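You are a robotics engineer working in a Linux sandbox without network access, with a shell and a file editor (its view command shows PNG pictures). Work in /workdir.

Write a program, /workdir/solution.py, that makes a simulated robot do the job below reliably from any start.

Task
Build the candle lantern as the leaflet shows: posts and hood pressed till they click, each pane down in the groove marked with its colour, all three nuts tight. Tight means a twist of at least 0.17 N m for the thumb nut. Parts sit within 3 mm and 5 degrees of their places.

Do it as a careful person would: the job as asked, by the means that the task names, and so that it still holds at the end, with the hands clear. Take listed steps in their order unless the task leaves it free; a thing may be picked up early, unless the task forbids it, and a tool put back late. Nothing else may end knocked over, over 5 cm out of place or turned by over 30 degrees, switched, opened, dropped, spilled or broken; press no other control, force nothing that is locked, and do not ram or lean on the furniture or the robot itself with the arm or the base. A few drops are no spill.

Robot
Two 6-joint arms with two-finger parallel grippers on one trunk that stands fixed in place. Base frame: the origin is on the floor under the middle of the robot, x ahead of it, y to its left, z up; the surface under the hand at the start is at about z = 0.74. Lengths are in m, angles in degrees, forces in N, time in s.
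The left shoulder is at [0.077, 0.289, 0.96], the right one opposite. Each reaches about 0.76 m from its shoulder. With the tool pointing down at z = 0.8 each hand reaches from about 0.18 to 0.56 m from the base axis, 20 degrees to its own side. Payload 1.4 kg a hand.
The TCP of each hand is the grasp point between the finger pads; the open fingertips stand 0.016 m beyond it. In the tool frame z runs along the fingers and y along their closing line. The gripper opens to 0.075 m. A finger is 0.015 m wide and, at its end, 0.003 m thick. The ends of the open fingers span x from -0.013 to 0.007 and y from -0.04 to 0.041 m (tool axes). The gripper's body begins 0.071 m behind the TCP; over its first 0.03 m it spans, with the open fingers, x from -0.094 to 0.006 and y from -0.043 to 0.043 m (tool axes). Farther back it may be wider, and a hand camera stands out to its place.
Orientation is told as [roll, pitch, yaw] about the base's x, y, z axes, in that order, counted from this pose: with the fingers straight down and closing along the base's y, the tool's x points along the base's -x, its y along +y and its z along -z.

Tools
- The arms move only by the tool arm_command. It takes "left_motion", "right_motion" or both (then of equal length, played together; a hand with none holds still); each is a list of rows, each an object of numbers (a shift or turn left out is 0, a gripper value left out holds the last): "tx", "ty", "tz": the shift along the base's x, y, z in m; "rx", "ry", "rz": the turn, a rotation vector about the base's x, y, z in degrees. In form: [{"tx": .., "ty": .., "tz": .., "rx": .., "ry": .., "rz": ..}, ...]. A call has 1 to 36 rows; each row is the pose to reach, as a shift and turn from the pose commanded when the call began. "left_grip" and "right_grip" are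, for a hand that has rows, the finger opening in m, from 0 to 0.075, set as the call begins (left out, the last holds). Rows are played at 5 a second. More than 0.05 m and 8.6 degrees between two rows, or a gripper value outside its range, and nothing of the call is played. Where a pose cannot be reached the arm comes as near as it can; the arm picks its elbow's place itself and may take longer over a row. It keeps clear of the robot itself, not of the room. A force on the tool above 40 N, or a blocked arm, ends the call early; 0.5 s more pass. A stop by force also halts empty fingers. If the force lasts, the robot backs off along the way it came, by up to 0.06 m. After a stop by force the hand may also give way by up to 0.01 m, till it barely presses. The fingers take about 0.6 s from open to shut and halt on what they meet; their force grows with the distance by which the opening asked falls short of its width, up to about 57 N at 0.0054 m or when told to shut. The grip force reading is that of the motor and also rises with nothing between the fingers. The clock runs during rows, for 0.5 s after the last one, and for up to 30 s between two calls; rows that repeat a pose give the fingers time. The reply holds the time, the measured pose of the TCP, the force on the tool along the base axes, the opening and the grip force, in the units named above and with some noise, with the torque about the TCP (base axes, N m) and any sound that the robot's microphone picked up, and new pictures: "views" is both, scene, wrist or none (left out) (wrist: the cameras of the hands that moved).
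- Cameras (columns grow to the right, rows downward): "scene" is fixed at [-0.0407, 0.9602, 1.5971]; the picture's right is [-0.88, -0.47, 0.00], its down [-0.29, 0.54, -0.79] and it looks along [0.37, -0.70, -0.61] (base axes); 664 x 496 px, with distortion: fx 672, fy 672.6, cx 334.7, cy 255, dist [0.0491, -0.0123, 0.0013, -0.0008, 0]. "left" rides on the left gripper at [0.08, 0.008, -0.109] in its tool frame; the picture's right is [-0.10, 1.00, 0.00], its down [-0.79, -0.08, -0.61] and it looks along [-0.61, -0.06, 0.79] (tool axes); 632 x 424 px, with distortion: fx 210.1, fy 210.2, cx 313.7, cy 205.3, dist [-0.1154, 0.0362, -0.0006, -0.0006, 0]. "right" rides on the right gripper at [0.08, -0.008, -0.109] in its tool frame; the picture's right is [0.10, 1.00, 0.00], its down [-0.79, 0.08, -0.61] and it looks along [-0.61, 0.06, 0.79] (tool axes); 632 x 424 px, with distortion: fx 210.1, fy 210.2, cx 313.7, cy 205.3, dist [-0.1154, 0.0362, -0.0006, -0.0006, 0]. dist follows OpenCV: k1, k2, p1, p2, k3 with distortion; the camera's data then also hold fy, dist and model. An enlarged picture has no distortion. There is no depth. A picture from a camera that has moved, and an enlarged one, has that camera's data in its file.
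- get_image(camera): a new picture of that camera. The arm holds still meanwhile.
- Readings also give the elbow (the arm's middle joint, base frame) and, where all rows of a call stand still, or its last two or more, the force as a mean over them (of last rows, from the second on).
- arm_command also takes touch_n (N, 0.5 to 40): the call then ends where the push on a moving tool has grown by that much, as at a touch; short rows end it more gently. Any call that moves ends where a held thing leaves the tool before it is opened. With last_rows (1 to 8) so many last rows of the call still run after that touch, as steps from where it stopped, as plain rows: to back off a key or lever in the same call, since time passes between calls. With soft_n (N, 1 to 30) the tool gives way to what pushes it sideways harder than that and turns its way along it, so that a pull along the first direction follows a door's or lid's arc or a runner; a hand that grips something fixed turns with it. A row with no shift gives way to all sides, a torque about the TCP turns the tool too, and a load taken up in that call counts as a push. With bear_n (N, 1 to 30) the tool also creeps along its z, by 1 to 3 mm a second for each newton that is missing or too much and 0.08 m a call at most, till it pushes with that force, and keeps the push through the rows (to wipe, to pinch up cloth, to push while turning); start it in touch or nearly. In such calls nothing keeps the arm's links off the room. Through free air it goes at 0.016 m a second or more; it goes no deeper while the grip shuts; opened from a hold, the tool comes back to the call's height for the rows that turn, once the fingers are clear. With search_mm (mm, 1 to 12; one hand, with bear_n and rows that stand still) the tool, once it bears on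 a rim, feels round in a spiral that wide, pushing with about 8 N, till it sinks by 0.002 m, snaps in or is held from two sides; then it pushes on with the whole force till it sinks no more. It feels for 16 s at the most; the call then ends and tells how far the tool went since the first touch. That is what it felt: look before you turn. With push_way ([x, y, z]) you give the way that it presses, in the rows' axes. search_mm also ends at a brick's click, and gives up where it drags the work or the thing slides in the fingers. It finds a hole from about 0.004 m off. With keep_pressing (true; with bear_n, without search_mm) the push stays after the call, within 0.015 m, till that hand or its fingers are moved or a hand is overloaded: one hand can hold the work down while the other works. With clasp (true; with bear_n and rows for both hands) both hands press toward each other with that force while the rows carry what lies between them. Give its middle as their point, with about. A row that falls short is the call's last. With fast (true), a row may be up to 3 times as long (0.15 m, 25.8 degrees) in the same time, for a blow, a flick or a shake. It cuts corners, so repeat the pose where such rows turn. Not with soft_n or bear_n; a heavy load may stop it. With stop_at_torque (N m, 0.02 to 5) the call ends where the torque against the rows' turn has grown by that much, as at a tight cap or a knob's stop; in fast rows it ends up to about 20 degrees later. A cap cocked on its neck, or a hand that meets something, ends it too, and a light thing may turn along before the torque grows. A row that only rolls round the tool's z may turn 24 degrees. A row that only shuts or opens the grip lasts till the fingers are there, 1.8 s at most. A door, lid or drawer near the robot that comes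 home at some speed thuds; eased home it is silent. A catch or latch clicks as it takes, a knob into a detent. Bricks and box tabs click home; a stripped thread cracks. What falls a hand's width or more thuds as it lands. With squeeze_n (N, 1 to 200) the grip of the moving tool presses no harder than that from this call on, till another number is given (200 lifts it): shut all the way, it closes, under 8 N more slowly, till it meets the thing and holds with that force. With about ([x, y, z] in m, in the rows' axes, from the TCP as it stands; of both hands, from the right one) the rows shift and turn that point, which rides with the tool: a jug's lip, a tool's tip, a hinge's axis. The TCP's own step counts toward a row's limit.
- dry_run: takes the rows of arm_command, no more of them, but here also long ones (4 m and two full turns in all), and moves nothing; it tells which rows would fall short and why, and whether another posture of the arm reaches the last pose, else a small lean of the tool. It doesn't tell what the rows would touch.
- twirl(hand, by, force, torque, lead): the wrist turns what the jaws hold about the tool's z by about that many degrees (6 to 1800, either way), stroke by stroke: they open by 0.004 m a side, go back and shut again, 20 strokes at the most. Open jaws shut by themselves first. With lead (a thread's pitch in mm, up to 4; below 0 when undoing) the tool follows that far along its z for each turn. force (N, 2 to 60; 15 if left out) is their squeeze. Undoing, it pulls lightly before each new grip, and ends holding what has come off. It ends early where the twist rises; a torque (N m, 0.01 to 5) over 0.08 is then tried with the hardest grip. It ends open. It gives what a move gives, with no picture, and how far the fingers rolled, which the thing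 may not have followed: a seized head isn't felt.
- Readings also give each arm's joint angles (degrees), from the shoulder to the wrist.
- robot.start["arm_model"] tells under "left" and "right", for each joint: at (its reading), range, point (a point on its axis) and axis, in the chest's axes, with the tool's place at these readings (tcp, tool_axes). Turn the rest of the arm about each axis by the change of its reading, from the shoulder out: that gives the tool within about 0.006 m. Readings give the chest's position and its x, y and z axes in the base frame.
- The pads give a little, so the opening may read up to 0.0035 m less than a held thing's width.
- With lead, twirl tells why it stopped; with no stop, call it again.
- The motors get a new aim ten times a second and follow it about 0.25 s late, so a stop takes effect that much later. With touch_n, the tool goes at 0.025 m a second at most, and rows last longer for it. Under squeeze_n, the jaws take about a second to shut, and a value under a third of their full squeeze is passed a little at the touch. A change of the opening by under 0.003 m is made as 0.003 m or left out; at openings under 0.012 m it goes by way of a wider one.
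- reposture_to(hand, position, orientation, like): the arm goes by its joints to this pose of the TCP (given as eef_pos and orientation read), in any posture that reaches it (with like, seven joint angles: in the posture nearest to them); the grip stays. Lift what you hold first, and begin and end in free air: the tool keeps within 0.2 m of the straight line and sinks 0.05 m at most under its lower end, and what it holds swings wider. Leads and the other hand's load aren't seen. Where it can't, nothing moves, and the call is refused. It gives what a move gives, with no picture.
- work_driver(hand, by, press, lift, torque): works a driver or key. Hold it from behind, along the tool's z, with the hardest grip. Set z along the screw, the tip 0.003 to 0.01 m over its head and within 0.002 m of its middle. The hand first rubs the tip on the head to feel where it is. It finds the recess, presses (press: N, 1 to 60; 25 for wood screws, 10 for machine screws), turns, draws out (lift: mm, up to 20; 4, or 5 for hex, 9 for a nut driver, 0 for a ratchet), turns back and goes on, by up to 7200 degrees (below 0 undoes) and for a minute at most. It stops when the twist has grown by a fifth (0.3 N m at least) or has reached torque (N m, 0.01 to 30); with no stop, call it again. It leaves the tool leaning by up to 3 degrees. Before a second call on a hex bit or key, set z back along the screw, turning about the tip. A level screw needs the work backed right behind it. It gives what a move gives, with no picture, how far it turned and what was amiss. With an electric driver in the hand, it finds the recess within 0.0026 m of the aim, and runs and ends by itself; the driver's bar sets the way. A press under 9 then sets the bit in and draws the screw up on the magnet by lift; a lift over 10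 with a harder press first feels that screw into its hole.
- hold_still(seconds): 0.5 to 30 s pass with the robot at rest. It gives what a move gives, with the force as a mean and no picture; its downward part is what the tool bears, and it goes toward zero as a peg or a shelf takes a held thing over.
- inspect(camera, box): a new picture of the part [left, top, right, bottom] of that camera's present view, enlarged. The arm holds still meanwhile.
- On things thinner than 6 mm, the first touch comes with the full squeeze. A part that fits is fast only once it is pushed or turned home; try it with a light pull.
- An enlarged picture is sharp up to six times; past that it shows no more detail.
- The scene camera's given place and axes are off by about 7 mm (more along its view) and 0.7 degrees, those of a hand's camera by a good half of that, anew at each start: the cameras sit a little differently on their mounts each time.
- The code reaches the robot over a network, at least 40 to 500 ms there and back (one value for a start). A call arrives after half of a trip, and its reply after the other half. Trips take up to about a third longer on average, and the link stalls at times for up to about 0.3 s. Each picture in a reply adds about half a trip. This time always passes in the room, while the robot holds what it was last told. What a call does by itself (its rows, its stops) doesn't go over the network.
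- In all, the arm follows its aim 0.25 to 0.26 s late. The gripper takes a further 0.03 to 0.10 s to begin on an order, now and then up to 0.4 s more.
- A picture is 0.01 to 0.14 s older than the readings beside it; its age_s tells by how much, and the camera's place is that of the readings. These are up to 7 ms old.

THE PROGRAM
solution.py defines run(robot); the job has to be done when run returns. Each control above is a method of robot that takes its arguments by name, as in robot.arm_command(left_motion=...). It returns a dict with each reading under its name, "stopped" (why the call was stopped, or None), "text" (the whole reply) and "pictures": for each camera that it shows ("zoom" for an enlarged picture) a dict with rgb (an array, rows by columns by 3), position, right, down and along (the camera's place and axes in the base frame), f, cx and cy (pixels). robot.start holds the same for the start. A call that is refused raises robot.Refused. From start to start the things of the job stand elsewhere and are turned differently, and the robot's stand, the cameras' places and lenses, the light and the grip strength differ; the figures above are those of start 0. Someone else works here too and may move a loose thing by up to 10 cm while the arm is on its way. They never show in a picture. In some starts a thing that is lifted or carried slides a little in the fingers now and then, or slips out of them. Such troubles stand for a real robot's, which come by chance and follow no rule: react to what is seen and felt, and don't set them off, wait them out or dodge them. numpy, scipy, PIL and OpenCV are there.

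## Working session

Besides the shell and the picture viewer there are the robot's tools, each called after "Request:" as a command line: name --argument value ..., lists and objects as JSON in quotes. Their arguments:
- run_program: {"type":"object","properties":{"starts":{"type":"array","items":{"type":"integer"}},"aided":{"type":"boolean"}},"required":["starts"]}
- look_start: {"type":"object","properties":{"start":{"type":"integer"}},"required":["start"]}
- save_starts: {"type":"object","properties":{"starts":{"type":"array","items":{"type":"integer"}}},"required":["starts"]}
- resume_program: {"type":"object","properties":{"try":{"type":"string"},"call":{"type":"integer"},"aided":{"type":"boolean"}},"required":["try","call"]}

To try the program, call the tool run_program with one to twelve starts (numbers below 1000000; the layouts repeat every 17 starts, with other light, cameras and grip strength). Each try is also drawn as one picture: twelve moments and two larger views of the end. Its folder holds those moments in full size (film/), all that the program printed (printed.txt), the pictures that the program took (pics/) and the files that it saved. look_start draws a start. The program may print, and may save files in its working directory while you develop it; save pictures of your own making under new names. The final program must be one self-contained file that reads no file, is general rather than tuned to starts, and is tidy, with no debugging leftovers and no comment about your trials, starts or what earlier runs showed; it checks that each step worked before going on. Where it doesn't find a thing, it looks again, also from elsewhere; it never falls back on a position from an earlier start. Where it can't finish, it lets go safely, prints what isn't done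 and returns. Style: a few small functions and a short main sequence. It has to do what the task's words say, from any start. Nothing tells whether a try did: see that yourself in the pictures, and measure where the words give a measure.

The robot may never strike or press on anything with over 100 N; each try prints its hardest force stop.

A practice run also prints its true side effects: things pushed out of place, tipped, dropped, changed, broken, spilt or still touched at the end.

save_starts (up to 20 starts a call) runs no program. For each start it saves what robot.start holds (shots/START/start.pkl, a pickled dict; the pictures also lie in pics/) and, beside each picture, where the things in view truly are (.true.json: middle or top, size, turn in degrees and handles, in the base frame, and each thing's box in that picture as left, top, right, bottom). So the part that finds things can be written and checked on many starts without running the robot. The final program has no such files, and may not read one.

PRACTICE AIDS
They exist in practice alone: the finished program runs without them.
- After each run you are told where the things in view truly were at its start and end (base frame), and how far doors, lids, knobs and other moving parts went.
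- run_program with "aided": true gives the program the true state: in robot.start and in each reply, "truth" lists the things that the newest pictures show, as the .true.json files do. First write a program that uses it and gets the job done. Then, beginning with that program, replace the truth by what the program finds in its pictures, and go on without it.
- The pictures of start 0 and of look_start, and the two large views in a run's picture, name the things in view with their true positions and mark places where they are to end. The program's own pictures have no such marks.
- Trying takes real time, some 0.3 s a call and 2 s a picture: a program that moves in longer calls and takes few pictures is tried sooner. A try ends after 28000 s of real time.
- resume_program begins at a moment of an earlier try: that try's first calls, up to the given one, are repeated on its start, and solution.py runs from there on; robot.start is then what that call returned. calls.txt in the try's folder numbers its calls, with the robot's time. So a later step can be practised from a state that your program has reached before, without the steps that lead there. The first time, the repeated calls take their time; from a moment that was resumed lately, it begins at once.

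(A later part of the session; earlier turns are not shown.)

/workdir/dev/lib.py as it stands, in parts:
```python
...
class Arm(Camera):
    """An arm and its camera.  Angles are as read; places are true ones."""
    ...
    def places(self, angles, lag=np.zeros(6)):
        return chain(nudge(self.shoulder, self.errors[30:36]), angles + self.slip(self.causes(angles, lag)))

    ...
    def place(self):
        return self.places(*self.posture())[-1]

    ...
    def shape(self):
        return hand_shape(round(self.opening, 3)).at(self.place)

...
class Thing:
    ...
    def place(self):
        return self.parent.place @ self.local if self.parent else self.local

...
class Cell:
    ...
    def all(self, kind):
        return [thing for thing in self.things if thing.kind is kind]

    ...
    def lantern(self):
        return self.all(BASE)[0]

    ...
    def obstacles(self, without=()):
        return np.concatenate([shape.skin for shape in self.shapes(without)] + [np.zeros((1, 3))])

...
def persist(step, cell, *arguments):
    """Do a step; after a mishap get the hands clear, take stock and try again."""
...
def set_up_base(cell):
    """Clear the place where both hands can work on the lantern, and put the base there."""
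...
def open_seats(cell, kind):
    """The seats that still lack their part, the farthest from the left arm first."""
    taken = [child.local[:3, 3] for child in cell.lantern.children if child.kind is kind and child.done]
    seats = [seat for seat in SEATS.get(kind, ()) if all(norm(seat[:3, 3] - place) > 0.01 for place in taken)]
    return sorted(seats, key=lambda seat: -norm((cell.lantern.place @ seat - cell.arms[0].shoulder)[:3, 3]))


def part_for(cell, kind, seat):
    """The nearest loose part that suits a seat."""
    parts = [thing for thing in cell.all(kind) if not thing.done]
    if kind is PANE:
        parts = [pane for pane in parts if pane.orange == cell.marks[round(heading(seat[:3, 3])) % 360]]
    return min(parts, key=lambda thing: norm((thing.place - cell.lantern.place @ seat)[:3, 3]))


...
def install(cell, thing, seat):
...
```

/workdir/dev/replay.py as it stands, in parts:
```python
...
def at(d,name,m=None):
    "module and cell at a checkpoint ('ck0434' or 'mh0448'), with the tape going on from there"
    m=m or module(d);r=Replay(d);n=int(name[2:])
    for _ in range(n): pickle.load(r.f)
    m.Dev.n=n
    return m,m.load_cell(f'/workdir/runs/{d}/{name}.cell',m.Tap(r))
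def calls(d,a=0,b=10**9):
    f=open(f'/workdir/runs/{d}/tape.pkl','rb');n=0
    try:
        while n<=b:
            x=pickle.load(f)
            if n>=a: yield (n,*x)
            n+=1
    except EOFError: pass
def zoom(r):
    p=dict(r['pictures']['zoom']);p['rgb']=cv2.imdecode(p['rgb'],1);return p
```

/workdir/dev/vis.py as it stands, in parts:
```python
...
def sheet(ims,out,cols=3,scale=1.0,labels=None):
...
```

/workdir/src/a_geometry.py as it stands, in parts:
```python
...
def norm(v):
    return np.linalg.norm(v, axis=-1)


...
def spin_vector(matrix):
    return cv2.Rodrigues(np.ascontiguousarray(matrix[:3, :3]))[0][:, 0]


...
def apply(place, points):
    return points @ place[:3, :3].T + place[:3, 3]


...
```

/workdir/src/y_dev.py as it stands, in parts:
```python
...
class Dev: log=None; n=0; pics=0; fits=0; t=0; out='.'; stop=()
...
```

```bash
cd /workdir/dev && cat > s4.py <<'E'
from replay import *
m,cell=at('019_start2','ck0434')
import types
orig=m.Arm.glide
def glide(self,path,opening=None,free=True):
    if m.Dev.n==444:
        th=self.children[0]
        for a in path:
            T=self.places(a)[-1]; sk=m.apply(T@th.local,th.kind.shape.skin)
            ob=cell.obstacles(self.children)
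            d=m.cKDTree(ob).query(sk)[0].min()
            print((a/m.DEGREE).round(1),T[:3,3].round(3),'low %.3f'%sk[:,2].min(),'d %.3f'%d, (m.spin_vector(T@th.local)/m.DEGREE).round(0))
        print(cell.lantern.place[:3,3],cell.edge)
        raise Stop
    return orig(self,path,opening,free)
m.Arm.glide=glide
try:
    seat=m.open_seats(cell,m.FRAME)[0]
    m.install(cell,cell.all(m.FRAME)[0],seat)
except Stop: pass
for n,name,k,r in calls('019_start2',445,445): print(r['text'])
E
python3 s4.py
```

```text
[ -0.5  67.5 -45.2 -50.7 -27.8 -35.7] [0.666 0.226 0.811] low 0.791 d 0.095 [ -1.  -0. 135.]
[ -0.5  66.8 -47.4 -47.7 -27.8 -35.7] [0.666 0.226 0.827] low 0.807 d 0.100 [ -1.  -0. 135.]
[ -0.5  66.4 -50.4 -44.4 -27.8 -35.8] [0.666 0.226 0.843] low 0.823 d 0.100 [ -1.  -0. 135.]
[ -0.5  66.6 -54.5 -40.5 -27.8 -35.8] [0.666 0.226 0.859] low 0.839 d 0.100 [ -1.  -0. 135.]
[ -0.5  67.8 -60.4 -35.8 -27.8 -35.8] [0.666 0.226 0.875] low 0.855 d 0.100 [ -1.  -0. 135.]
[ -0.4  63.8 -55.9 -36.3 -27.9 -35.8] [0.659 0.227 0.89 ] low 0.869 d 0.093 [ -1.  -0. 135.]
[ -0.4  60.6 -52.9 -36.  -27.9 -35.9] [0.652 0.228 0.904] low 0.884 d 0.087 [ -1.  -0. 135.]
[ -0.3  62.7 -60.6 -30.3 -27.9 -35.9] [0.652 0.228 0.92 ] low 0.900 d 0.092 [ -1.  -0. 135.]
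[ -0.3  59.7 -58.2 -29.7 -28.  -36. ] [0.645 0.229 0.934] low 0.914 d 0.091 [ -1.  -0. 135.]
[ -0.3  59.7 -58.2 -29.7 -28.  -36. ] [0.645 0.229 0.934] low 0.914 d 0.091 [ -1.  -0. 135.]
[ -3.9  56.3 -52.5 -32.5 -24.5 -31.7] [0.635 0.2   0.936] low 0.915 d 0.084 [  1.  -0. 137.]
[ -7.4  53.  -46.8 -35.3 -21.  -27.5] [0.624 0.172 0.937] low 0.914 d 0.075 [  3.  -1. 138.]
[-11.   49.6 -41.2 -38.1 -17.6 -23.2] [0.609 0.145 0.939] low 0.914 d 0.071 [  4.  -1. 140.]
[-14.6  46.2 -35.5 -40.9 -14.1 -18.9] [0.593 0.119 0.94 ] low 0.914 d 0.064 [  5.  -2. 142.]
[-18.2  42.8 -29.9 -43.7 -10.7 -14.6] [0.575 0.095 0.941] low 0.914 d 0.051 [  5.  -2. 143.]
[-21.8  39.4 -24.2 -46.5  -7.2 -10.4] [0.555 0.073 0.941] low 0.914 d 0.038 [  6.  -2. 145.]
[-25.4  36.1 -18.5 -49.3  -3.7  -6.1] [0.533 0.053 0.941] low 0.915 d 0.037 [  5.  -2. 147.]
[-29.   32.7 -12.9 -52.1  -0.3  -1.8] [0.51  0.035 0.94 ] low 0.915 d 0.038 [  5.  -2. 149.]
[-32.6  29.3  -7.2 -54.9   3.2   2.5] [0.486 0.02  0.94 ] low 0.915 d 0.048 [  4.  -2. 151.]
[-36.2  25.9  -1.5 -57.7   6.7   6.7] [0.461 0.006 0.938] low 0.915 d 0.040 [  3.  -2. 153.]
[-39.8  22.5   4.1 -60.4  10.1  11. ] [ 0.436 -0.004  0.937] low 0.915 d 0.029 [  2.  -1. 155.]
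[-43.4  19.2   9.8 -63.2  13.6  15.3] [ 0.411 -0.012  0.935] low 0.915 d 0.027 [ -0.   0. 157.]
[-43.4  19.2   9.8 -63.2  13.6  15.3] [ 0.411 -0.012  0.935] low 0.915 d 0.027 [ -0.   0. 157.]
[-43.4  19.2   9.8 -63.2  13.6  15.3] [ 0.411 -0.012  0.935] low 0.915 d 0.027 [ -0.   0. 157.]
[-43.4  20.1  12.3 -66.7  13.6  15.3] [ 0.411 -0.012  0.919] low 0.899 d 0.011 [ -0.   0. 157.]
[0.4436 0.0462 0.74  ] 0.368
time_s: 787.4
left_eef_pos: [0.3958, 0.0216, 0.8927]
left_orientation: [3.9, -34.3, -25.0]
left_wrist_force: [-4.6, 4.1, -2.3]
left_ft_torque: [-0.06, 0.02, -0.03]
left_grip_width: 0.0246
left_grasp_force: 59.0
left_joint angles: [43.5, 20.0, 0.0, 104.8, 23.4, 104.0, 15.6]
left_elbow: [0.1399, 0.2239, 1.2081]
right_eef_pos: [0.2491, -0.4766, 1.0039]
right_orientation: [-1.0, -5.9, -34.8]
right_wrist_force: [2.3, -0.3, 0.4]
right_ft_torque: [0.02, -0.01, -0.04]
right_grip_width: 0.0246
right_grasp_force: 0.0
right_joint angles: [-41.7, 1.3, 0.0, 97.1, 75.6, 90.3, -6.9]
right_elbow: [0.0789, -0.317, 1.2239]
left joints allow a turn about the tool's z of: [140.0, -100.0]
chest position: [-0.0, -0.0001, 0.96]
chest axes: [[1.0, 0.0, 0.0], [0.0, 1.0, 0.0], [0.0, 0.0, 1.0]]
heard: thud, thud, thud, thud
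```

```bash
cd /workdir && ls runs/019_start2 | head -40; ls runs/019_start2/film
```

```text
calls.txt
ck0092.cell
ck0164.cell
ck0210.cell
ck0243.cell
ck0271.cell
ck0315.cell
ck0343.cell
ck0380.cell
ck0406.cell
ck0434.cell
crash.cell
film
film.png
fits
log.txt
mh0448.cell
mh0448.jpg
mh0479.cell
mh0479.jpg
mh0508.cell
mh0508.jpg
mh0537.cell
mh0537.jpg
mh0566.cell
mh0566.jpg
pics
printed.txt
solution.py
tape.pkl
00_0s.png
01_51s.png
02_80s.png
03_127s.png
04_188s.png
05_278s.png
06_349s.png
07_496s.png
08_680s.png
09_892s.png
10_997s.png
11_1127s.png
```

```bash
cd /workdir && grep -E "^\[c(449|45[0-3]) " runs/019_start2/log.txt | cut -c1-220; cd dev; python3 - <<'E'
import cv2,vis
from replay import *
ims=[]
for n,name,k,r in calls('019_start2',447,452):
    if name=='inspect': ims.append(zoom(r)['rgb'][::-1,::-1])
ims.append(cv2.imread('/workdir/runs/019_start2/fits/252.jpg')[...,::-1])
ims.append(cv2.imread('/workdir/runs/019_start2/fits/255.jpg')[...,::-1])
ims.append(cv2.imread('/workdir/runs/019_start2/mh0448.jpg')[...,::-1])
vis.sheet([cv2.resize(i,(632,421)) for i in ims],'a.png',3,0.8,list(range(len(ims))))
E
```

```text
[c450 796s cpu93]     glide left miss [ 0.17  0.18 -0.56  0.44  0.05 -0.04] lead [ 0.1 -1.  -1.   1.  -1.  -0.6] mm [-1.8 -1.6 -1.6] w 0.58
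[c451 797s cpu93]     glide right miss [ 0.01 -0.01 -0.57  0.63 -0.23 -0.28] lead [ 0.5  0.8 -1.   1.   1.   1. ] mm [ 0.4  0.4 -2. ] w 0.00
[c452 797s cpu93]   fit#255 see_held frame left q=0.63 at [0.4398 0.0514 0.968 ] d [ 2.  -0.4 -1.2] [0.1 0.3 0. ]
[c452 797s cpu94] travel left cost 0.00 rows 21 of 1
[c453 803s cpu94]     glide left miss [-0.   -0.21  0.04 -0.58 -0.06 -0.03] lead [ 1. -1.  1.  1. -1. -1.] mm [-1.6 -1.6 -1. ] w 0.60
[c453 803s cpu94] travel right cost 0.00 rows 10 of 1
```

View /workdir/tmp/a.png

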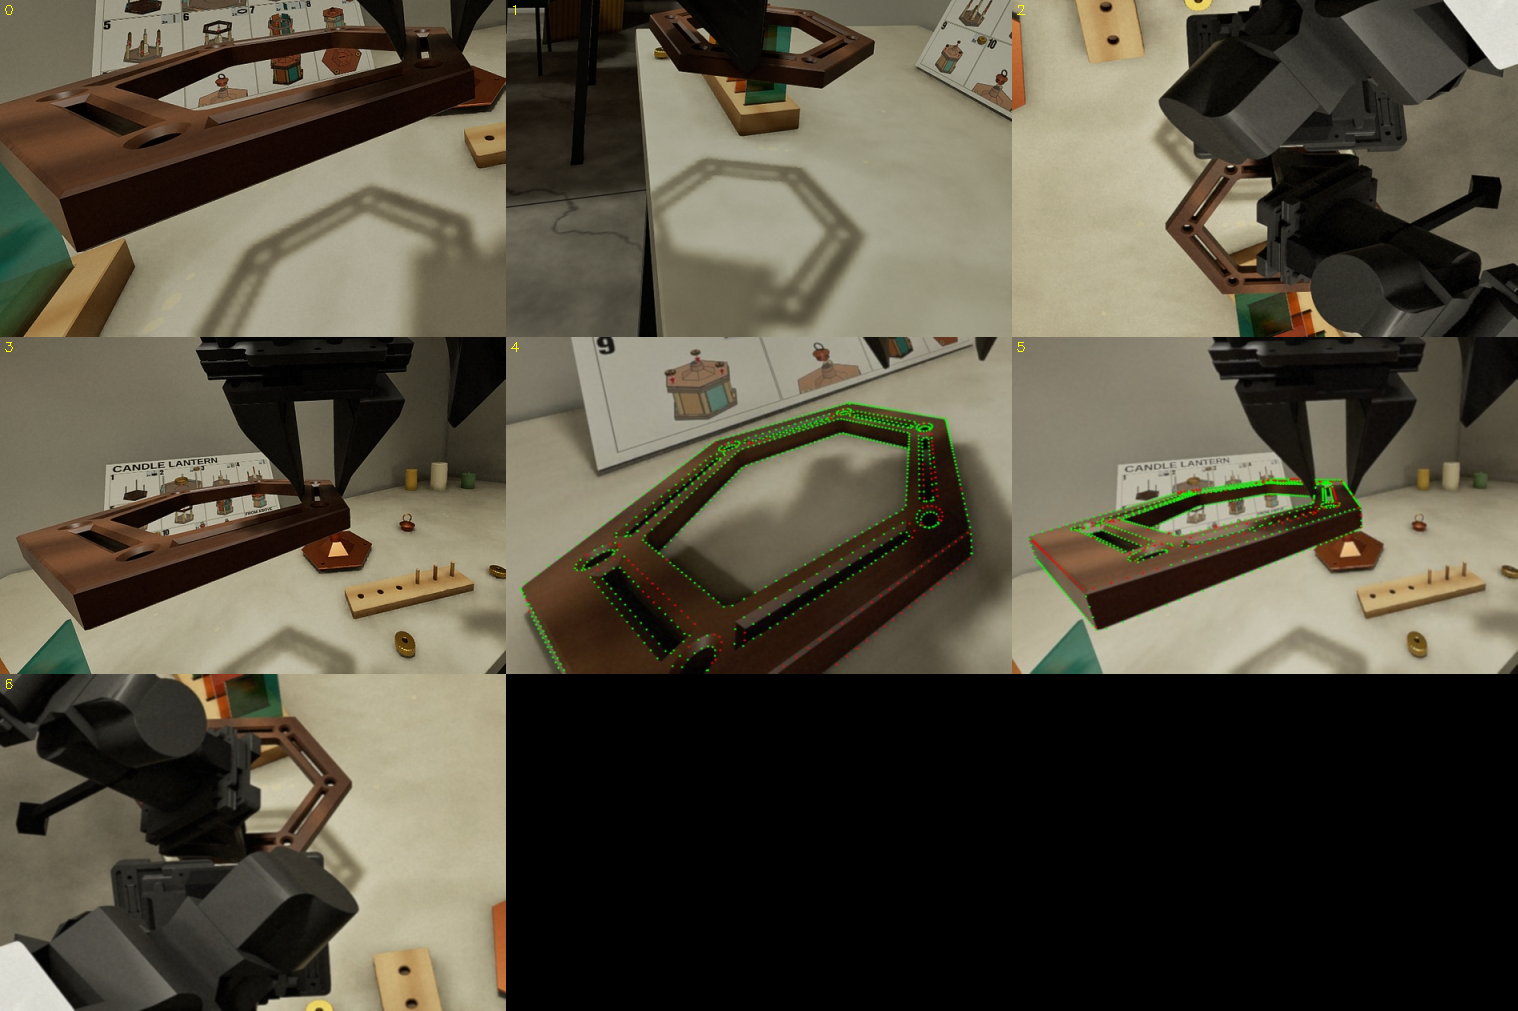

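```bash
cd /workdir/dev && cat > s5.py <<'E'
from replay import *
import sys
run,ck,a,b=sys.argv[1],sys.argv[2],int(sys.argv[3]),int(sys.argv[4])
m,cell=at(run,ck)
orig=m.Arm.command
def command(self,rows,**o):
    aim=self.aim.copy();before=self.angles.copy()
    try: orig(self,rows,**o)
    finally:
        if a<=m.Dev.n<=b:
            r=self.reply
            print(m.Dev.n,self.name,len(rows),o,'aim',(aim/m.DEGREE).round(1),'aim-ang',((aim-self.angles)/m.DEGREE).round(1),'moved',((self.angles-before)/m.DEGREE).round(1),'F',r[self.name+'_wrist_force'],'T',r[self.name+'_ft_torque'],r[self.name+'_grip_width'],self.place[:3,3].round(4))
        if m.Dev.n>=b: raise Stop
m.Arm.command=command
try:
    if not cell.ready: m.set_up_base(cell)
    for kind in m.SEATS:
        for seat in m.open_seats(cell, kind):
            m.persist(m.install, cell, m.part_for(cell, kind, seat), seat)
except Stop: pass
E
ls ../runs/019_start8/*.cell | head -3; python3 s5.py 019_start8 $(basename $(ls ../runs/019_start8/ck*.cell | head -1) .cell) 132 168; grep -h -E "BASE WAY" ../runs/019_start*/log.txt | grep -v " 0 " ; for s in 0 1 2 4 6 9 11 12 13; do grep -A8 "grasped base" ../runs/019_start$s/log.txt | grep glide | head -3 | cut -c1-170; done
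```

```text
../runs/019_start8/ck0092.cell
../runs/019_start8/ck0176.cell
../runs/019_start8/ck0223.cell
132 right 3 {} aim [ 37.   54.8 -28.6 -80.7   6.2   9.2] aim-ang [-0.1  0.9 -0.8  0.6 -0.2  0.2] moved [ 0.1  0.1 -0.3  0.3 -0.4  0. ] F [-2.0, -0.9, 0.5] T [0.03, 0.0, 0.0] 0.0261 [0.5686 0.0808 0.863 ]
133 right 1 {'squeeze_n': 200, 'right_grip': 0} aim [ 37.   54.8 -28.6 -80.7   6.2   9.2] aim-ang [-0.1  0.9 -0.7  0.6 -0.1  0.1] moved [-0.1  0.  -0.1  0.  -0.   0.1] F [-2.1, -1.8, 0.4] T [-0.11, 0.29, 0.03] 0.0052 [0.5699 0.0795 0.8632]
134 right 1 {} aim [ 37.   53.9 -28.  -81.3   6.4   9.1] aim-ang [-0.1  0.  -0.1 -0.1  0.1  0.1] moved [ 0.1 -0.  -0.1  0.1 -0.  -0. ] F [0.8, 0.1, -0.7] T [0.05, 0.16, 0.11] 0.0052 [0.5694 0.0801 0.8632]
136 right 9 {} aim [ 37.1  49.4 -34.9 -79.1   5.8  10.3] aim-ang [ 0.  -4.3 -3.1 -7.1 -1.1  1.9] moved [-0.1 -0.2 -3.8  9.1  0.6 -0.6] F [-2.1, -0.6, 0.3] T [0.14, -0.26, 0.01] 0.0052 [0.5562 0.0722 0.8687]
Mishap: stopped in row 9 (right hand): the arm was blocked; the commanded pose is now the measured one
138 right 6 {} aim [ 36.9  50.3 -43.1 -65.5   6.5   9.5] aim-ang [-0.  -2.3 -3.4 -5.5 -0.7  1.1] moved [-0.2 -1.1 -8.  12.1  0.3  0. ] F [-6.0, -5.1, -8.9] T [0.25, 0.27, 0.0] 0.0052 [0.5471 0.0653 0.9051]
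142 right 13 {} aim [ 57.1  15.4  20.3 -99.8  -9.3   0. ] aim-ang [  0.2  -4.2  -2.2 -10.9  -5.4   3.3] moved [ 20.  -33.   62.3 -29.  -11.  -11.8] F [-0.7, -1.0, -3.4] T [0.28, -0.2, 0.01] 0.0052 [0.3285 0.0723 0.8694]
Mishap: stopped in row 13 (right hand): the arm was blocked; the commanded pose is now the measured one
144 right 7 {} aim [ 56.8  12.7  13.6 -83.7  -5.7  -1.5] aim-ang [ 0.  -3.6 -2.7 -5.1 -2.2  1.4] moved [-0.2 -3.4 -6.2 10.3  0.3  0.4] F [-0.4, -1.1, -9.6] T [0.24, 0.33, 0.01] 0.0052 [0.3281 0.0715 0.9112]
147 right 6 {} aim [ 56.5  18.1  15.6 -93.2  -8.4   1. ] aim-ang [-0.2 -1.7 -1.  -7.  -2.9  2.1] moved [-0.   3.6  0.3 -7.6 -1.9  1.8] F [-1.7, 0.1, -5.3] T [0.23, 0.45, 0.04] 0.0052 [0.3462 0.0865 0.8985]
150 right 5 {} aim [ 56.2  19.7  18.5 -97.7  -6.8   2. ] aim-ang [-0.9 -2.2 -1.9 -8.5 -3.   3.3] moved [ 0.4  2.1  3.8 -2.9  1.7 -0.2] F [0.0, 1.0, -1.8] T [0.05, -0.18, 0.04] 0.0052 [0.3325 0.0807 0.8648]
Mishap: stopped in row 5 (right hand): the arm was blocked; the commanded pose is now the measured one
152 right 7 {} aim [ 56.7  14.6  11.6 -84.5  -5.8   0.7] aim-ang [-0.1 -3.4 -3.  -5.1 -2.   1.5] moved [-0.4 -3.9 -5.9  9.7 -0.1  0.4] F [-1.8, -3.2, -10.5] T [0.27, 0.36, 0.02] 0.0052 [0.3356 0.0789 0.91  ]
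155 right 6 {} aim [ 56.1  19.   13.8 -90.   -7.2   1.8] aim-ang [-0.2 -1.6 -1.1 -6.6 -3.   2.3] moved [-0.5  2.6  0.5 -4.1 -0.3  0.4] F [0.2, 0.5, -5.2] T [0.23, 0.52, -0.01] 0.0052 [0.3458 0.0846 0.8962]
158 right 5 {} aim [ 56.4  20.7  16.3 -93.8  -6.5   2. ] aim-ang [-0.2 -2.1 -1.9 -7.9 -3.4  2.8] moved [ 0.3  2.1  3.3 -2.6  1.2 -0.4] F [-0.4, 0.1, -1.2] T [0.06, -0.22, -0.03] 0.0052 [0.3352 0.0788 0.8652]
Mishap: stopped in row 5 (right hand): the arm was blocked; the commanded pose is now the measured one
160 right 7 {} aim [ 56.3  15.7   9.1 -81.   -5.1   1. ] aim-ang [-0.1 -3.2 -3.  -5.2 -2.2  1.5] moved [-0.2 -3.9 -6.  10.2  0.2  0.3] F [-0.9, -2.2, -11.1] T [0.28, 0.37, 0.07] 0.0052 [0.3342 0.0774 0.911 ]
163 right 6 {} aim [ 56.   20.2  11.3 -86.2  -6.7   1.9] aim-ang [-0.  -1.5 -1.6 -5.7 -3.1  1.9] moved [-0.4  2.8  0.9 -4.9 -0.7  0.6] F [-0.2, 0.1, -4.5] T [0.23, 0.49, 0.03] 0.0052 [0.3465 0.0826 0.8936]
165 right 5 {} aim [ 56.4  21.8  13.6 -89.8  -6.2   1.8] aim-ang [ 0.2 -1.8 -1.5 -6.1 -2.6  1.9] moved [ 0.2  1.9  2.3 -3.2 -0.  -0.1] F [-0.5, 0.7, -6.6] T [0.19, 0.43, 0.01] 0.0052 [0.3451 0.0805 0.8715]
166 right 6 {} aim [ 56.4  25.1  16.6 -86.   -3.6   0.3] aim-ang [-0.1  1.   0.5 -1.6 -0.7  0.6] moved [ 0.4  0.5  0.9 -0.8  0.7 -0.3] F [-0.8, -0.8, 4.6] T [-0.21, 0.25, -0.04] 0.0052 [0.3378 0.082  0.8642]
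167 right 1 {} aim [ 56.5  24.1  15.9 -84.5  -2.8  -0.3] aim-ang [ 0.1 -0.  -0.1 -0.1 -0.1  0.1] moved [-0.1 -0.  -0.1  0.1  0.1 -0.1] F [-3.5, -2.3, -1.3] T [0.18, -0.25, -0.06] 0.0052 [0.3392 0.0812 0.8645]
168 right 1 {'squeeze_n': 200, 'right_grip': 0.018000000000000002} aim [ 56.5  24.1  15.9 -84.5  -2.8  -0.3] aim-ang [ 0.1 -0.1  0.1 -0.2 -0.1 -0. ] moved [ 0.   0.  -0.1  0.1  0.1  0.1] F [-1.2, -1.1, 0.0] T [0.01, 0.0, 0.01] 0.0183 [0.3391 0.0816 0.8647]
[c209 450s cpu68] BASE WAY 0.20405096247371224 10 left [0.39 0.04]
[c134 326s cpu49] BASE WAY 0.09911570214790405 10 left [0.39 0.04]
[c133 307s cpu49] BASE WAY 0.34310840927510944 18 left [0.39 0.04]
[c130 271s cpu49] BASE WAY 0.10105086817735748 10 left [0.39 0.04]
[c147 295s cpu52] BASE WAY 0.07799439204188799 10 left [0.39 0.04]
[c129 312s cpu45] BASE WAY 0.6000443044657469 26 left [0.426 0.07 ]
[c142 297s cpu44] BASE WAY 0.586858285701824 26 left [0.448 0.04 ]
[c108 250s cpu40] BASE WAY 0.3060623360326701 18 left [0.432 0.04 ]
[c125 258s cpu43] BASE WAY 0.29617092742177703 18 left [0.428 0.04 ]
[c125 261s cpu48] BASE WAY 1.5254549733231575 49 right [0.414 0.055]
[c132 281s cpu48] BASE WAY 0.15955613866985974 10 left [0.43 0.04]
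[c217 468s cpu69]     glide left miss [-0.12 -0.33 -0.78 -0.23 -0.46  0.31] lead [ 0.1  0.4 -1.   1.   0.7 -1. ] mm [-2.9  5.  -6.5] w 6.48
[c219 474s cpu70]     glide left miss [-0.04 -0.14  0.35  0.04  0.01  0.25] lead [-1.   1.   1.  -1.  -1.  -0.8] mm [2.2 0.4 0.1] w 6.45
[c221 476s cpu70]     glide left miss [-0.08 -0.33  0.7  -0.37 -0.54  0.18] lead [ 1. -1.  1. -1. -1. -1.] mm [ 2.4  1.2 -0. ] w 6.74
[c142 344s cpu50]     glide left miss [-0.06 -0.48 -1.55  0.42 -0.62  0.22] lead [ 0.2 -1.  -1.   1.   0.7 -1. ] mm [ -4.4   4.7 -10.9] w 7.11
[c144 350s cpu51]     glide left miss [-0.02 -0.09  0.25 -0.06 -0.18  0.15] lead [-1.   1.   1.  -1.  -1.  -0.9] mm [1.7 1.2 0.1] w 7.20
[c146 353s cpu51]     glide left miss [-0.04  0.21  0.13 -0.02 -0.04 -0.31] lead [-1.  1.  1. -1. -1.  1.] mm [1.3 0.9 1.8] w 7.06
[c150 316s cpu44]     glide left miss [ 0.06 -1.1  -0.88 -1.14  0.15  0.26] lead [-0.4 -1.  -1.   1.   0.8 -1. ] mm [ -9.7   2.6 -15.8] w 7.56
[c152 322s cpu45]     glide left miss [-0.    0.72 -0.26  0.01  0.05  0.17] lead [-0.8  0.2  1.  -1.  -1.  -0.8] mm [-0.5  0.2  4.3] w 7.56
[c154 324s cpu46]     glide left miss [ 0.04  0.34 -0.22  0.16  0.03 -0.02] lead [ 1.  1.  1. -1. -1. -1.] mm [-0.7 -1.1  1.5] w 7.46
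[c116 267s cpu40]     glide left miss [-0.11 -0.69 -0.99 -0.56 -0.08  0.23] lead [ 0.3 -1.  -1.   1.   0.7 -1. ] mm [ -6.2   5.  -10.8] w 7.08
[c118 274s cpu41]     glide left miss [-0.01 -0.43  0.17 -0.35 -0.4  -0.19] lead [ 0.6 -0.6  1.  -1.  -0.9 -0.6] mm [-1.1  1.3 -3.2] w 7.23
[c120 276s cpu42]     glide left miss [-0.04 -0.03  0.36 -0.08 -0.07 -0.18] lead [ 1. -1.  1. -1. -1. -1.] mm [ 0.9 -0.7  1. ] w 7.18
[c132 270s cpu44]     glide left miss [-0.03 -0.79 -0.61 -0.77 -0.17  0.19] lead [ 0. -1. -1.  1.  1. -1.] mm [-6.4  3.2 -9.8] w 6.93
[c134 277s cpu45]     glide left miss [ 0.01 -0.14  0.15  0.28 -0.23  0.08] lead [-1.   1.   1.  -1.  -1.  -0.9] mm [ 2.2  0.5 -0.6] w 7.03
[c136 279s cpu45]     glide left miss [ 0.01 -0.73  1.02 -0.82 -0.35  0.26] lead [ 1. -1.  1. -1. -1. -1.] mm [ 0.6 -0.  -1.7] w 7.22
[c140 296s cpu48]     glide left miss [ 0.05 -0.71 -0.53 -0.47 -0.34  0.08] lead [ 0.1 -1.  -1.   1.   0.8 -1. ] mm [-5.1  1.5 -7.8] w 6.90
[c142 302s cpu49]     glide left miss [-0.17 -0.19  1.01 -0.45 -0.33  0.11] lead [-1.   0.2  1.  -1.  -1.  -0.8] mm [3.7 2.3 2.7] w 7.15
[c144 304s cpu49]     glide left miss [-0.12 -0.27  0.47 -0.22  0.03  0.11] lead [ 1. -1.  1. -1. -1. -1.] mm [ 0.9 -0.2 -0.4] w 7.16
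[c142 324s cpu49]     glide left miss [-0.09 -0.3  -0.88 -0.29  0.65 -0.09] lead [ 0.2 -0.8 -1.   1.  -1.   0.6] mm [-5.   2.3 -7.5] w 6.52
[c144 327s cpu50]     glide left miss [-0.24 -0.37 -0.28 -0.21  0.31  0.01] lead [-1. -1.  1. -1. -1. -1.] mm [-1.5  3.1 -3.7] w 7.19
[c146 330s cpu50]     glide left miss [-0.09 -0.02  0.49 -0.42 -0.04 -0.13] lead [-1.   1.   1.  -1.   0.3 -1. ] mm [1.3 0.4 1.5] w 7.14
[c137 282s cpu50]     glide left miss [-0.18  0.8  -0.92 -0.47 -0.53  0.32] lead [ 0.5 -1.  -1.   1.   1.  -1. ] mm [-3.4  5.5  1.7] w 5.00
[c140 286s cpu51] MISHAP ('base', 'left', array([0.434, 0.022, 0.796])) Trouble('stopped in row 8 (left hand): the held thing left the tool; the commanded pose is now the
[c143 289s cpu51]     glide left miss [-0.1  -0.02 -0.03  0.01  0.01 -0.  ] lead [ 0.4  1.  -1.   1.   0.1 -0.5] mm [ 0.3  1.  -0. ] w 0.00
[c139 333s cpu46]     glide left miss [-0.01 -0.27 -1.41 -0.92 -0.04  0.02] lead [-0.2 -1.  -1.   1.   1.  -0.9] mm [ -9.3   3.7 -11. ] w 7.05
[c141 340s cpu47]     glide left miss [-0.13  0.4  -0.39  0.26 -0.08  0.01] lead [ 1.  1.  1. -1. -1. -1.] mm [-0.   1.1  0.8] w 7.03
[c143 342s cpu47]     glide left miss [ 0.01  0.17 -0.25  0.38 -0.28 -0.13] lead [ 1.  1.  1. -1. -1. -1.] mm [ 0.2 -0.2 -0.3] w 7.09[ WARN:0@6.452] global loadsave.cpp:1063 imwrite_ Unsupported depth image for selected encoder is fallbacked to CV_8U.
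```

```bash
cd /workdir/dev && cat > s6.py <<'E'
from replay import *
import sys,glob
from scipy.spatial.transform import Rotation as Ro
D=np.diag([-1.,1,-1])
out=[]
for run in sorted(glob.glob('/workdir/runs/019_start*')):
    run=run.split('/')[-1];cmd={};last={}
    for n,name,k,r in calls(run):
        for h in ('left','right'):
            if h+'_eef_pos' not in r: continue
            p=np.array(r[h+'_eef_pos']);R=Ro.from_euler('xyz',r[h+'_orientation'],degrees=True)
            if name=='start': cmd[h]=(p,R)
            if name=='reposture_to' and k['hand']==h: cmd[h]=(np.array(k['position']),Ro.from_euler('xyz',k['orientation'],degrees=True))
            if name=='arm_command' and h+'_motion' in k:
                rows=k[h+'_motion'];row=rows[-1]
                st=r['stopped']
                if st and 'blocked' in st: row=rows[int(st.split()[3])-1]
                cmd[h]=(cmd[h][0]+[row.get(a,0) for a in('tx','ty','tz')],Ro.from_rotvec([row.get(a,0) for a in('rx','ry','rz')],degrees=True)*cmd[h][1])
                e=np.linalg.norm(cmd[h][0]-p);a=(cmd[h][1]*R.inv()).magnitude()*57.3
                if e>.03 or a>8 or st and 'blocked' in st: out.append((run[9:],n,h,len(rows),round(e*1e3),round(a,1),round(np.linalg.norm(p-last[h])*1e3),(st or '')[:50]))
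            last[h]=p
for o in sorted(out,key=lambda o:-o[4])[:45]: print(*o)
print()
for o in sorted(out,key=lambda o:-o[5])[:25]: print(*o)
E
python3 s6.py
```

```text
8 242 left 23 532 58.5 3 
1 413 left 26 318 9.2 81 stopped in row 5 (left hand): the held thing left 
13 433 right 7 131 22.4 5 stopped in row 7 (right hand): the arm was blocked
8 1270 right 8 106 20.1 2 
6 364 right 7 105 17.5 2 
8 452 right 7 104 17.2 2 
13 432 right 6 103 17.3 3 
2 431 right 7 103 16.7 2 
4 491 right 7 103 17.2 2 
0 457 right 7 101 16.8 3 
11 1200 right 7 101 20.2 1 
2 377 right 7 101 16.9 3 
6 311 right 7 100 16.9 2 
4 425 right 7 98 16.5 2 
8 135 right 9 98 14.7 14 stopped in row 9 (right hand): the arm was blocked
8 141 right 13 95 17.7 229 stopped in row 13 (right hand): the arm was blocke
13 353 left 7 94 16.5 2 
12 543 right 7 91 16.0 2 
6 1096 right 7 91 17.4 2 
8 1269 right 7 91 17.1 2 
4 1114 right 7 87 16.9 2 
6 363 right 6 87 14.3 2 
2 430 right 6 86 14.0 1 
8 451 right 6 86 14.0 3 
2 376 right 6 85 14.0 1 
4 490 right 6 85 14.2 2 
8 399 right 7 85 12.9 2 
0 456 right 6 84 13.8 2 
11 1199 right 6 83 16.5 2 
6 310 right 6 83 13.9 2 
1 399 right 6 82 13.9 2 
4 424 right 6 82 13.8 1 
11 436 right 7 81 13.0 2 
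13 431 right 6 80 13.5 4 
0 406 right 7 79 12.6 2 
1 1176 right 8 79 14.4 2 
1 343 right 7 78 12.4 1 
13 352 left 6 78 13.4 2 
12 542 right 6 76 13.3 1 
6 1095 right 6 76 14.3 2 
8 1268 right 6 75 14.0 3 
4 1113 right 6 73 14.0 2 
0 1145 right 7 71 13.0 2 
13 437 right 7 71 10.7 35 
8 152 right 7 71 11.6 46 

8 1085 left 31 23 103.8 17 stopped in row 17 (left hand): the held thing left
8 1053 left 32 23 89.9 17 stopped in row 19 (left hand): the held thing left
8 1101 left 32 22 79.6 17 stopped in row 21 (left hand): the held thing left
8 1069 left 32 21 71.7 16 stopped in row 22 (left hand): the held thing left
8 242 left 23 532 58.5 3 
12 139 left 19 25 41.5 42 stopped in row 8 (left hand): the held thing left 
8 1027 left 26 17 35.2 16 stopped in row 20 (left hand): the held thing left
13 433 right 7 131 22.4 5 stopped in row 7 (right hand): the arm was blocked
11 1200 right 7 101 20.2 1 
8 1270 right 8 106 20.1 2 
8 141 right 13 95 17.7 229 stopped in row 13 (right hand): the arm was blocke
6 364 right 7 105 17.5 2 
6 1096 right 7 91 17.4 2 
13 432 right 6 103 17.3 3 
4 491 right 7 103 17.2 2 
8 452 right 7 104 17.2 2 
8 1269 right 7 91 17.1 2 
2 377 right 7 101 16.9 3 
4 1114 right 7 87 16.9 2 
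6 311 right 7 100 16.9 2 
0 457 right 7 101 16.8 3 
2 431 right 7 103 16.7 2 
11 1199 right 6 83 16.5 2 
13 353 left 7 94 16.5 2 
4 425 right 7 98 16.5 2 
```

```bash
cd /workdir && grep -E "^\[c(22[3-9]|23[0-9]|24[0-9]|25[0-9]) " runs/019_start8/log.txt | cut -c1-330; echo; grep -E "^\[c(5[5-9]) " runs/019_start0/log.txt | cut -c1-400;  echo; grep -E "^\[c(42[6-9]|43[0-8]) " runs/019_start13/log.txt | cut -c1-300
```

```text
[c223 411s cpu61]   fit#112 register base right q=0.65 at [0.4083 0.054  0.7403] d [ 0.  -0.8 -0.2] [-0.   0.1 -0.1]
[c223 411s cpu61]   fit#113 register base left q=0.62 at [0.4042 0.0522 0.7407] d [-4.1 -1.7  0.4] [-0.2 -0.1 -0. ]
[c223 411s cpu62]   fit#114 measure cup right+left q=0.58 at [0.4083 0.0548 0.7512] d [ 1.3 -1.4  0.5] [ 0.1  0.1 -0. ]
[c223 411s cpu62]   fit#115 measure cup right+left q=0.58 at [0.4083 0.0547 0.7512] d [ 1.3 -1.4  0.5] [ 0.1  0.  -0. ]
[c223 411s cpu62]     off [ 0.8  0.3 -0.1] [ 0.1 -0.2  0.3]
[c223 411s cpu62] SEATED cup [ 0.8  0.3 -0.1] 0.2
[c223 411s cpu62] CHECKPOINT 223 cup
[c223 411s cpu62] PLAN candle 4.236804421196297 60
[c223 411s cpu62] ASIDE candle [np.float64(1.57), np.float64(1.58), inf] 49 [0.38 0.38]
[c223 411s cpu63] travel right cost 0.22 rows 28 of 6
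[c224 420s cpu63]    TEXT ['stops so far: 4']
[c224 420s cpu63]     glide right miss [-0.09  0.03 -0.22 -0.09 -0.13 -0.28] lead [-1. -1.  1.  1. -1. -1.] mm [-0.1  1.8 -0.8] w 0.00
[c224 420s cpu63] travel left cost 0.00 rows 20 of 1
[c225 425s cpu63]    TEXT ['stops so far: 4']
[c225 425s cpu63]     glide left miss [ 0.41 -1.12  2.58 -2.14 -1.19 -0.3 ] lead [ 1.  1. -1. -1.  1.  1.] mm [ 2.1 -3.  -0.6] w 0.00
[c226 425s cpu63]   fit#116 grasp candle left q=0.63 at [0.672  0.5356 0.7397] d [-1.1 -0.6 -0.3] [ 0.2  0.1 -0. ]
[c227 427s cpu63]    TEXT ['stops so far: 4']
[c227 427s cpu63]     glide left miss [ 0.26 -1.71  4.05 -2.81 -0.79 -0.2 ] lead [ 1.  1.  1. -1. -1. -1.] mm [ 5.  -1.1  1. ] w 0.00
[c228 428s cpu63]    TEXT ['stops so far: 4']
[c228 428s cpu63]     glide left miss [ 0.26 -0.12  4.61 -3.26 -0.81 -0.22] lead [ 1. -1.  1. -1. -1. -1.] mm [10.   1.  21.4] w 0.00
[c229 430s cpu63]    TEXT ['stops so far: 4']
[c229 430s cpu63]     glide left miss [ 0.26 -0.33  3.87 -2.4  -0.81 -0.21] lead [ 1.  -0.9  1.  -1.  -1.  -1. ] mm [ 9.1  0.7 16.1] w 0.00
[c230 431s cpu63]    TEXT ['stops so far: 4']
[c230 431s cpu63]     glide left miss [ 0.21 -0.23  3.41 -1.94 -0.77 -0.19] lead [ 1. -1.  1. -1. -1. -1.] mm [ 8.7  1.  15.3] w 0.00
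[c231 432s cpu63]    TEXT ['stops so far: 4']
[c231 432s cpu63] grasped candle 0.0
[c231 432s cpu63] MISHAP ('candle', None, array([0.672, 0.536, 0.74 ])) Trouble('the fingers missed the candle') ['persist', 'install', 'bring', 'move_aside', 'take', 'grasp'] [('left', 0.0), ('right', 0.0621)]
[c233 434s cpu63]    TEXT ['stops so far: 4']
[c234 435s cpu63]    TEXT ['stops so far: 4']
[c234 435s cpu63]     glide left miss [ 0.08 -2.56  4.65 -2.52 -0.48 -0.07] lead [ 0.8 -1.  -1.   1.  -0.9 -0.9] mm [ 4.9  0.  -3.2] w 0.00
[c234 435s cpu64] travel left cost 0.20 rows 23 of 5
[c235 441s cpu64]    TEXT ['stops so far: 4']
[c235 441s cpu64]     glide left miss [-0.61 -1.23  1.5  -0.77 -0.49  0.11] lead [-1. -1.  1.  1.  1.  1.] mm [ 6.3  4.4 -1.7] w 0.00
[c236 441s cpu65]   fit#117 candidates base left q=0.68 at [0.4061 0.0545 0.7405] d [-1.9 -1.5  0.5] [-0.1 -0.1  0.2]
[c236 441s cpu65] FOUND base 0.6817475709007326 None [-0.0022  0.0006  0.0005]
[c236 441s cpu65] travel left cost 0.00 rows 18 of 1
[c237 447s cpu65]    TEXT ['stops so far: 4']
[c237 447s cpu65]     glide left miss [ 0.11 -1.82  2.68 -1.52 -1.1  -0.54] lead [ 1.  1. -1. -1.  1.  1.] mm [ 3.1  1.3 -2.6] w 0.00
[c238 447s cpu65]   fit#118 find_again candle left q=0.00 at [0.4061 0.0545 0.754 ] d [0. 0. 0.] [0. 0. 0.]
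[c238 447s cpu65]   fit#119 candidates candle left q=0.69 at [0.6633 0.5208 0.7406] d [-0.7  0.8  0.6] [-0. -0. -0.]
[c238 447s cpu65]   fit#120 candidates candle left q=0.68 at [0.6644 0.5211 0.7395] d [-19.6  -6.9  -0.5] [-0. -0.  0.]
[c238 447s cpu65]   fit#121 candidates candle left q=0.16 at [0.6215 0.5153 0.7412] d [1.5 3.3 1.2] [-0. -0.  0.]
[c238 447s cpu65] FOUND candle 0.6938333932732581 None [-0.0087 -0.0148  0.0009]
[c238 447s cpu65] PLAN candle 4.227795532960861 60
[c238 447s cpu66] ASIDE candle [np.float64(1.49), np.float64(1.5), inf] 42 [0.38 0.38]
[c238 447s cpu66] travel left cost 0.00 rows 10 of 1
[c239 451s cpu66]    TEXT ['stops so far: 4']
[c239 451s cpu66]     glide left miss [ 0.16 -4.28  8.48 -4.85 -1.   -0.34] lead [ 1.  1. -1. -1. -1. -1.] mm [ 4.4  0.4 -1.9] w 0.00
[c239 451s cpu66] MISHAP ('candle', None, array([0.663, 0.521, 0.74 ])) Trouble('the arm falls short') ['persist', 'install', 'bring', 'move_aside', 'take', 'grasp', 'go_alone', 'travel'] [('left', 0.0597), ('right', 0.0621)]
[c241 453s cpu66]    TEXT ['stops so far: 4']
[c241 453s cpu66]     glide left miss [ 0.11 -8.76 17.07 -8.53 -0.39 -0.07] lead [ 0.9 -1.   1.  -1.  -0.9 -0.9] mm [ 7.4  0.4 -2.7] w 0.00
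[c241 453s cpu66] travel left cost 0.00 rows 21 of 1
[c242 454s cpu66]    TEXT ['left hand out of reach, approached as far as the arm can: row 1 (row 1: the arm is stretched; short by 0.006 m and 0.0 degrees)', 'stops so far: 4']
[c243 455s cpu66]    TEXT ['stops so far: 4']
[c243 455s cpu66]     glide left miss [-55.23 -44.08  51.4   24.08   2.39   4.48] lead [-1. -1.  1.  1.  1.  1.] mm [281.7 440.6 -85.3] w 0.00
[c243 455s cpu66] MISHAP ('candle', None, array([0.663, 0.521, 0.74 ])) Trouble('the arm falls short') ['persist', 'recover', 'find_again', 'searching_views', 'view_from_above', 'go_alone', 'travel'] [('left', 0.0597), ('right', 0.0621)]
[c245 457s cpu66]    TEXT ['stops so far: 4']
[c245 457s cpu66]     glide left miss [ 0.02  0.57 -1.03  0.51 -0.01 -0.01] lead [-0.2 -1.   1.   1.   1.   0.6] mm [-0.8 -0.5 -0.1] w 0.00
[c245 457s cpu66] travel left cost 0.00 rows 20 of 1
[c246 462s cpu66]    TEXT ['stops so far: 4']
[c246 462s cpu66]     glide left miss [-0.31  0.17  0.03 -0.09  0.62  0.21] lead [-1. -1.  1.  1.  1.  1.] mm [0.7 1.6 1.1] w 0.00
[c247 462s cpu67]   fit#122 candidates base left q=0.66 at [0.406  0.054  0.7406] d [-2.  -2.   0.6] [-0.1 -0.1  0. ]
[c247 462s cpu67] FOUND base 0.6632610893334113 None [-0.0001 -0.0005  0.0006]
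[c247 462s cpu67] travel left cost 0.00 rows 17 of 1
[c248 467s cpu67]    TEXT ['stops so far: 4']
[c248 467s cpu67]     glide left miss [-0.24  0.18 -0.38  0.4   0.2   0.26] lead [ 1.  1. -1. -1.  1.  1.] mm [-0.5  1.9  0.1] w 0.00
[c249 467s cpu67]   fit#123 find_again candle left q=0.00 at [0.406 0.054 0.754] d [0. 0. 0.] [0. 0. 0.]
[c249 467s cpu67]   fit#124 candidates candle left q=0.69 at [0.6629 0.5234 0.7408] d [-1.1 -0.6  0.8] [-0.  -0.1 -0. ]
[c249 467s cpu67]   fit#125 candidates candle left q=0.18 at [0.6187 0.5165 0.7408] d [-1.3  0.5  0.8] [-0.  -0.   0.2]
[c249 467s cpu67]   fit#126 candidates candle left q=0.68 at [0.6641 0.5238 0.7396] d [-19.9  -8.2  -0.4] [ 0.  -0.1  0.2]
[c249 467s cpu67] FOUND candle 0.6920958828851597 None [-0.0004  0.0026  0.0008]
[c249 467s cpu68] PLAN candle 4.226646397010514 60
[c249 467s cpu68] ASIDE candle [np.float64(1.51), np.float64(1.51), inf] 49 [0.38 0.38]
[c249 467s cpu68] travel left cost 0.00 rows 10 of 1
[c250 471s cpu68]    TEXT ['stops so far: 4']
[c250 471s cpu68]     glide left miss [-0.04  0.37 -0.41 -0.34  0.21  0.36] lead [ 1.  1. -1. -1. -1. -1.] mm [-1.7 -1.7  0.6] w 0.00
[c251 471s cpu68]   fit#127 grasp candle left q=0.65 at [0.6628 0.5231 0.7401] d [-0.  -0.3  0.1] [0.2 0.2 0. ]
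[c252 473s cpu68]    TEXT ['stops so far: 4']
[c252 473s cpu68]     glide left miss [-0.02  0.33 -0.31  0.25  0.34  0.07] lead [-0.2  1.   1.  -1.   0.9  0.9] mm [0.2 0.2 2.6] w 0.00
[c253 474s cpu68]    TEXT ['stops so far: 4']
[c253 474s cpu68]     glide left miss [ 0.    0.38 -0.61  0.37  0.42  0.06] lead [-0.5  1.   1.  -1.   1.   1. ] mm [-0.5 -0.4  1.5] w 0.00
[c254 476s cpu68]    TEXT ['stops so far: 4']
[c254 476s cpu68]     glide left miss [ 0.05  0.02  0.04 -0.    0.37  0.03] lead [-0.4  1.  -1.   1.   1.   1. ] mm [ 0.7 -1.   0.9] w 0.00
[c255 477s cpu68]    TEXT ['stops so far: 4']
[c255 477s cpu68]     glide left miss [-0.07  0.05  0.03 -0.02  0.38  0.05] lead [ 0.3  1.  -0.6  0.9  1.   1. ] mm [0.3 0.  1.1] w 0.00
[c256 478s cpu68]    TEXT ['stops so far: 4']
[c256 478s cpu68] grasped candle 0.0389
[c257 479s cpu68]    TEXT ['stops so far: 4']
[c258 481s cpu68]    TEXT ['stops so far: 4']
[c258 481s cpu68]     glide left miss [ 0.07 -0.01 -0.23  0.5   0.03  0.  ] lead [ 0.2 -1.  -1.   1.   0.8  0.3] mm [ 0.9 -1.2 -0.8] w 0.63
[c259 481s cpu69]   fit#128 see_held candle left q=0.80 at [0.6635 0.5217 0.7731] d [-0.9 -0.  -0.2] [ 0.3  0.1 -0. ]
[c259 481s cpu69] travel left cost 0.42 rows 29 of 7

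[c55 120s cpu24]     glide right miss [ 0.4   0.17 -0.39 -0.24 -0.25  0.06] lead [ 1. -1.  1.  1. -1. -1.] mm [-0.7 -3.9 -1.3] w 0.00
[c56 120s cpu25]   fit#57 calibrate_arm post rack right q=0.70 at [ 0.3696 -0.2025  0.7391] d [-2.4 -0.8 -0.9] [ 0.1  0.3 -0.1]
[c56 120s cpu25] travel right cost 0.00 rows 16 of 1
[c57 124s cpu25]    TEXT ["right hand out of reach, approached as far as the arm can: row 13 (row 13: the arm would meet the robot's body; short by 0.004 m and 5.0 degrees)"]
[c58 125s cpu25]     glide right miss [-1.21 -6.93  5.48 -4.03  2.82 14.03] lead [-1. -1.  1. -1.  1.  1.] mm [-0.7  7.5  7.8] w 0.00
[c58 125s cpu25] MISHAP None Trouble('the arm falls short') ['persist', 'survey', 'calibrate_arm', 'travel'] [('left', 0.0749), ('right', 0.0749)]
[c59 127s cpu25]     glide right miss [ 0.18  0.08 -0.14  0.05 -0.18 -0.24] lead [-1.  1. -1.  1.  1.  1.] mm [-0.2 -0.3 -0.4] w 0.00
[c59 127s cpu25] travel right cost 0.00 rows 13 of 1

[c426 859s cpu93]     glide right miss [-0.06 -0.01  0.03  0.1   0.02 -0.05] lead [-0.2 -0.   1.   1.   1.   1. ] mm [-1.   1.3 -0.3] w 0.57
[c428 859s cpu93]   fit#258 register base right q=0.56 at [0.4263 0.0736 0.7397] d [-0.1 -0.1 -0.2] [-0.1  0.  -0. ]
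[c428 859s cpu93]   fit#259 register base left q=0.61 at [0.4243 0.0733 0.7411] d [-2.  -0.2  1.4] [-0.1 -0.   0.1]
[c428 859s cpu93]   fit#260 measure post right+left q=0.70 at [0.4165 0.1477 0.7619] d [0.  0.1 0. ] [ 0. -0.  0.]
[c428 859s cpu93]   fit#261 measure post right+left q=0.70 at [0.4165 0.1477 0.7619] d [0.1 0.1 0.1] [ 0.2 -0.1 -0. ]
[c428 859s cpu93]     off [ 0.9  0.3 14.9] [-0.1 -0.1  0.2]
[c429 863s cpu93]     glide right miss [-0.01  0.18 -0.13  0.   -0.09 -0.01] lead [ 0.   1.   1.  -1.   1.  -0.9] mm [-0.9  0.4  1.4] w 0.57
[c429 863s cpu93]     off [-0.   1.   3.4] [ 0.  -0.1  0.1]
[c430 864s cpu93]     glide right miss [-0.03  0.19  0.35 -0.48  0.08  0.09] lead [-0.1  1.   1.  -1.  -0.2 -1. ] mm [-0.6  0.8  3.4] w 0.57
[c430 864s cpu93]     off [0.5 0.9 1.4] [-0.  -0.1  0. ]
[c431 866s cpu93]     pressed 12
[c432 868s cpu93]     pressed 15
[c433 871s cpu93]    TEXT ['heard: snap', 'stops so far: 1', 'stopped in row 7 (right hand): the arm was blocked; the commanded pose is now the measured one']
[c434 872s cpu93]    TEXT ['stops so far: 1']
[c434 872s cpu93] MISHAP ('post', 'right', array([0.416, 0.147, 0.748])) Trouble('stopped in row 7 (right hand): the arm was blocked; the commanded pose is now the measured one') ['persist', 'install', 'bring', 'insert', 'push_home', 'press', 'play', 'command'] [('left', 0.0749), ('right', 0.0118)]
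[c436 874s cpu93]    TEXT ['stops so far: 1']
[c436 874s cpu93]     glide left miss [ 0.29 -0.34  0.23 -0.09 -0.22 -0.67] lead [-0.7  1.  -1.   1.  -0.7 -0.3] mm [ 0.1 -1.5 -0.4] w 0.00
[c437 877s cpu93]    TEXT ['stops so far: 1']
[c437 877s cpu93]     glide right miss [-0.06 -2.19 -3.44 -2.98 -1.55  0.49] lead [ 0.4 -1.  -1.   1.  -0.   0.3] mm [-22.8 -19.3 -44.5] w 0.58
[c438 877s cpu94]   fit#262 see_held post right q=0.36 at [0.4157 0.1651 0.7626] d [33.7 47.  -5. ] [ 29.6 -21.6  -1.3]
[c438 877s cpu95] travel right cost 0.27 rows 32 of 9
```

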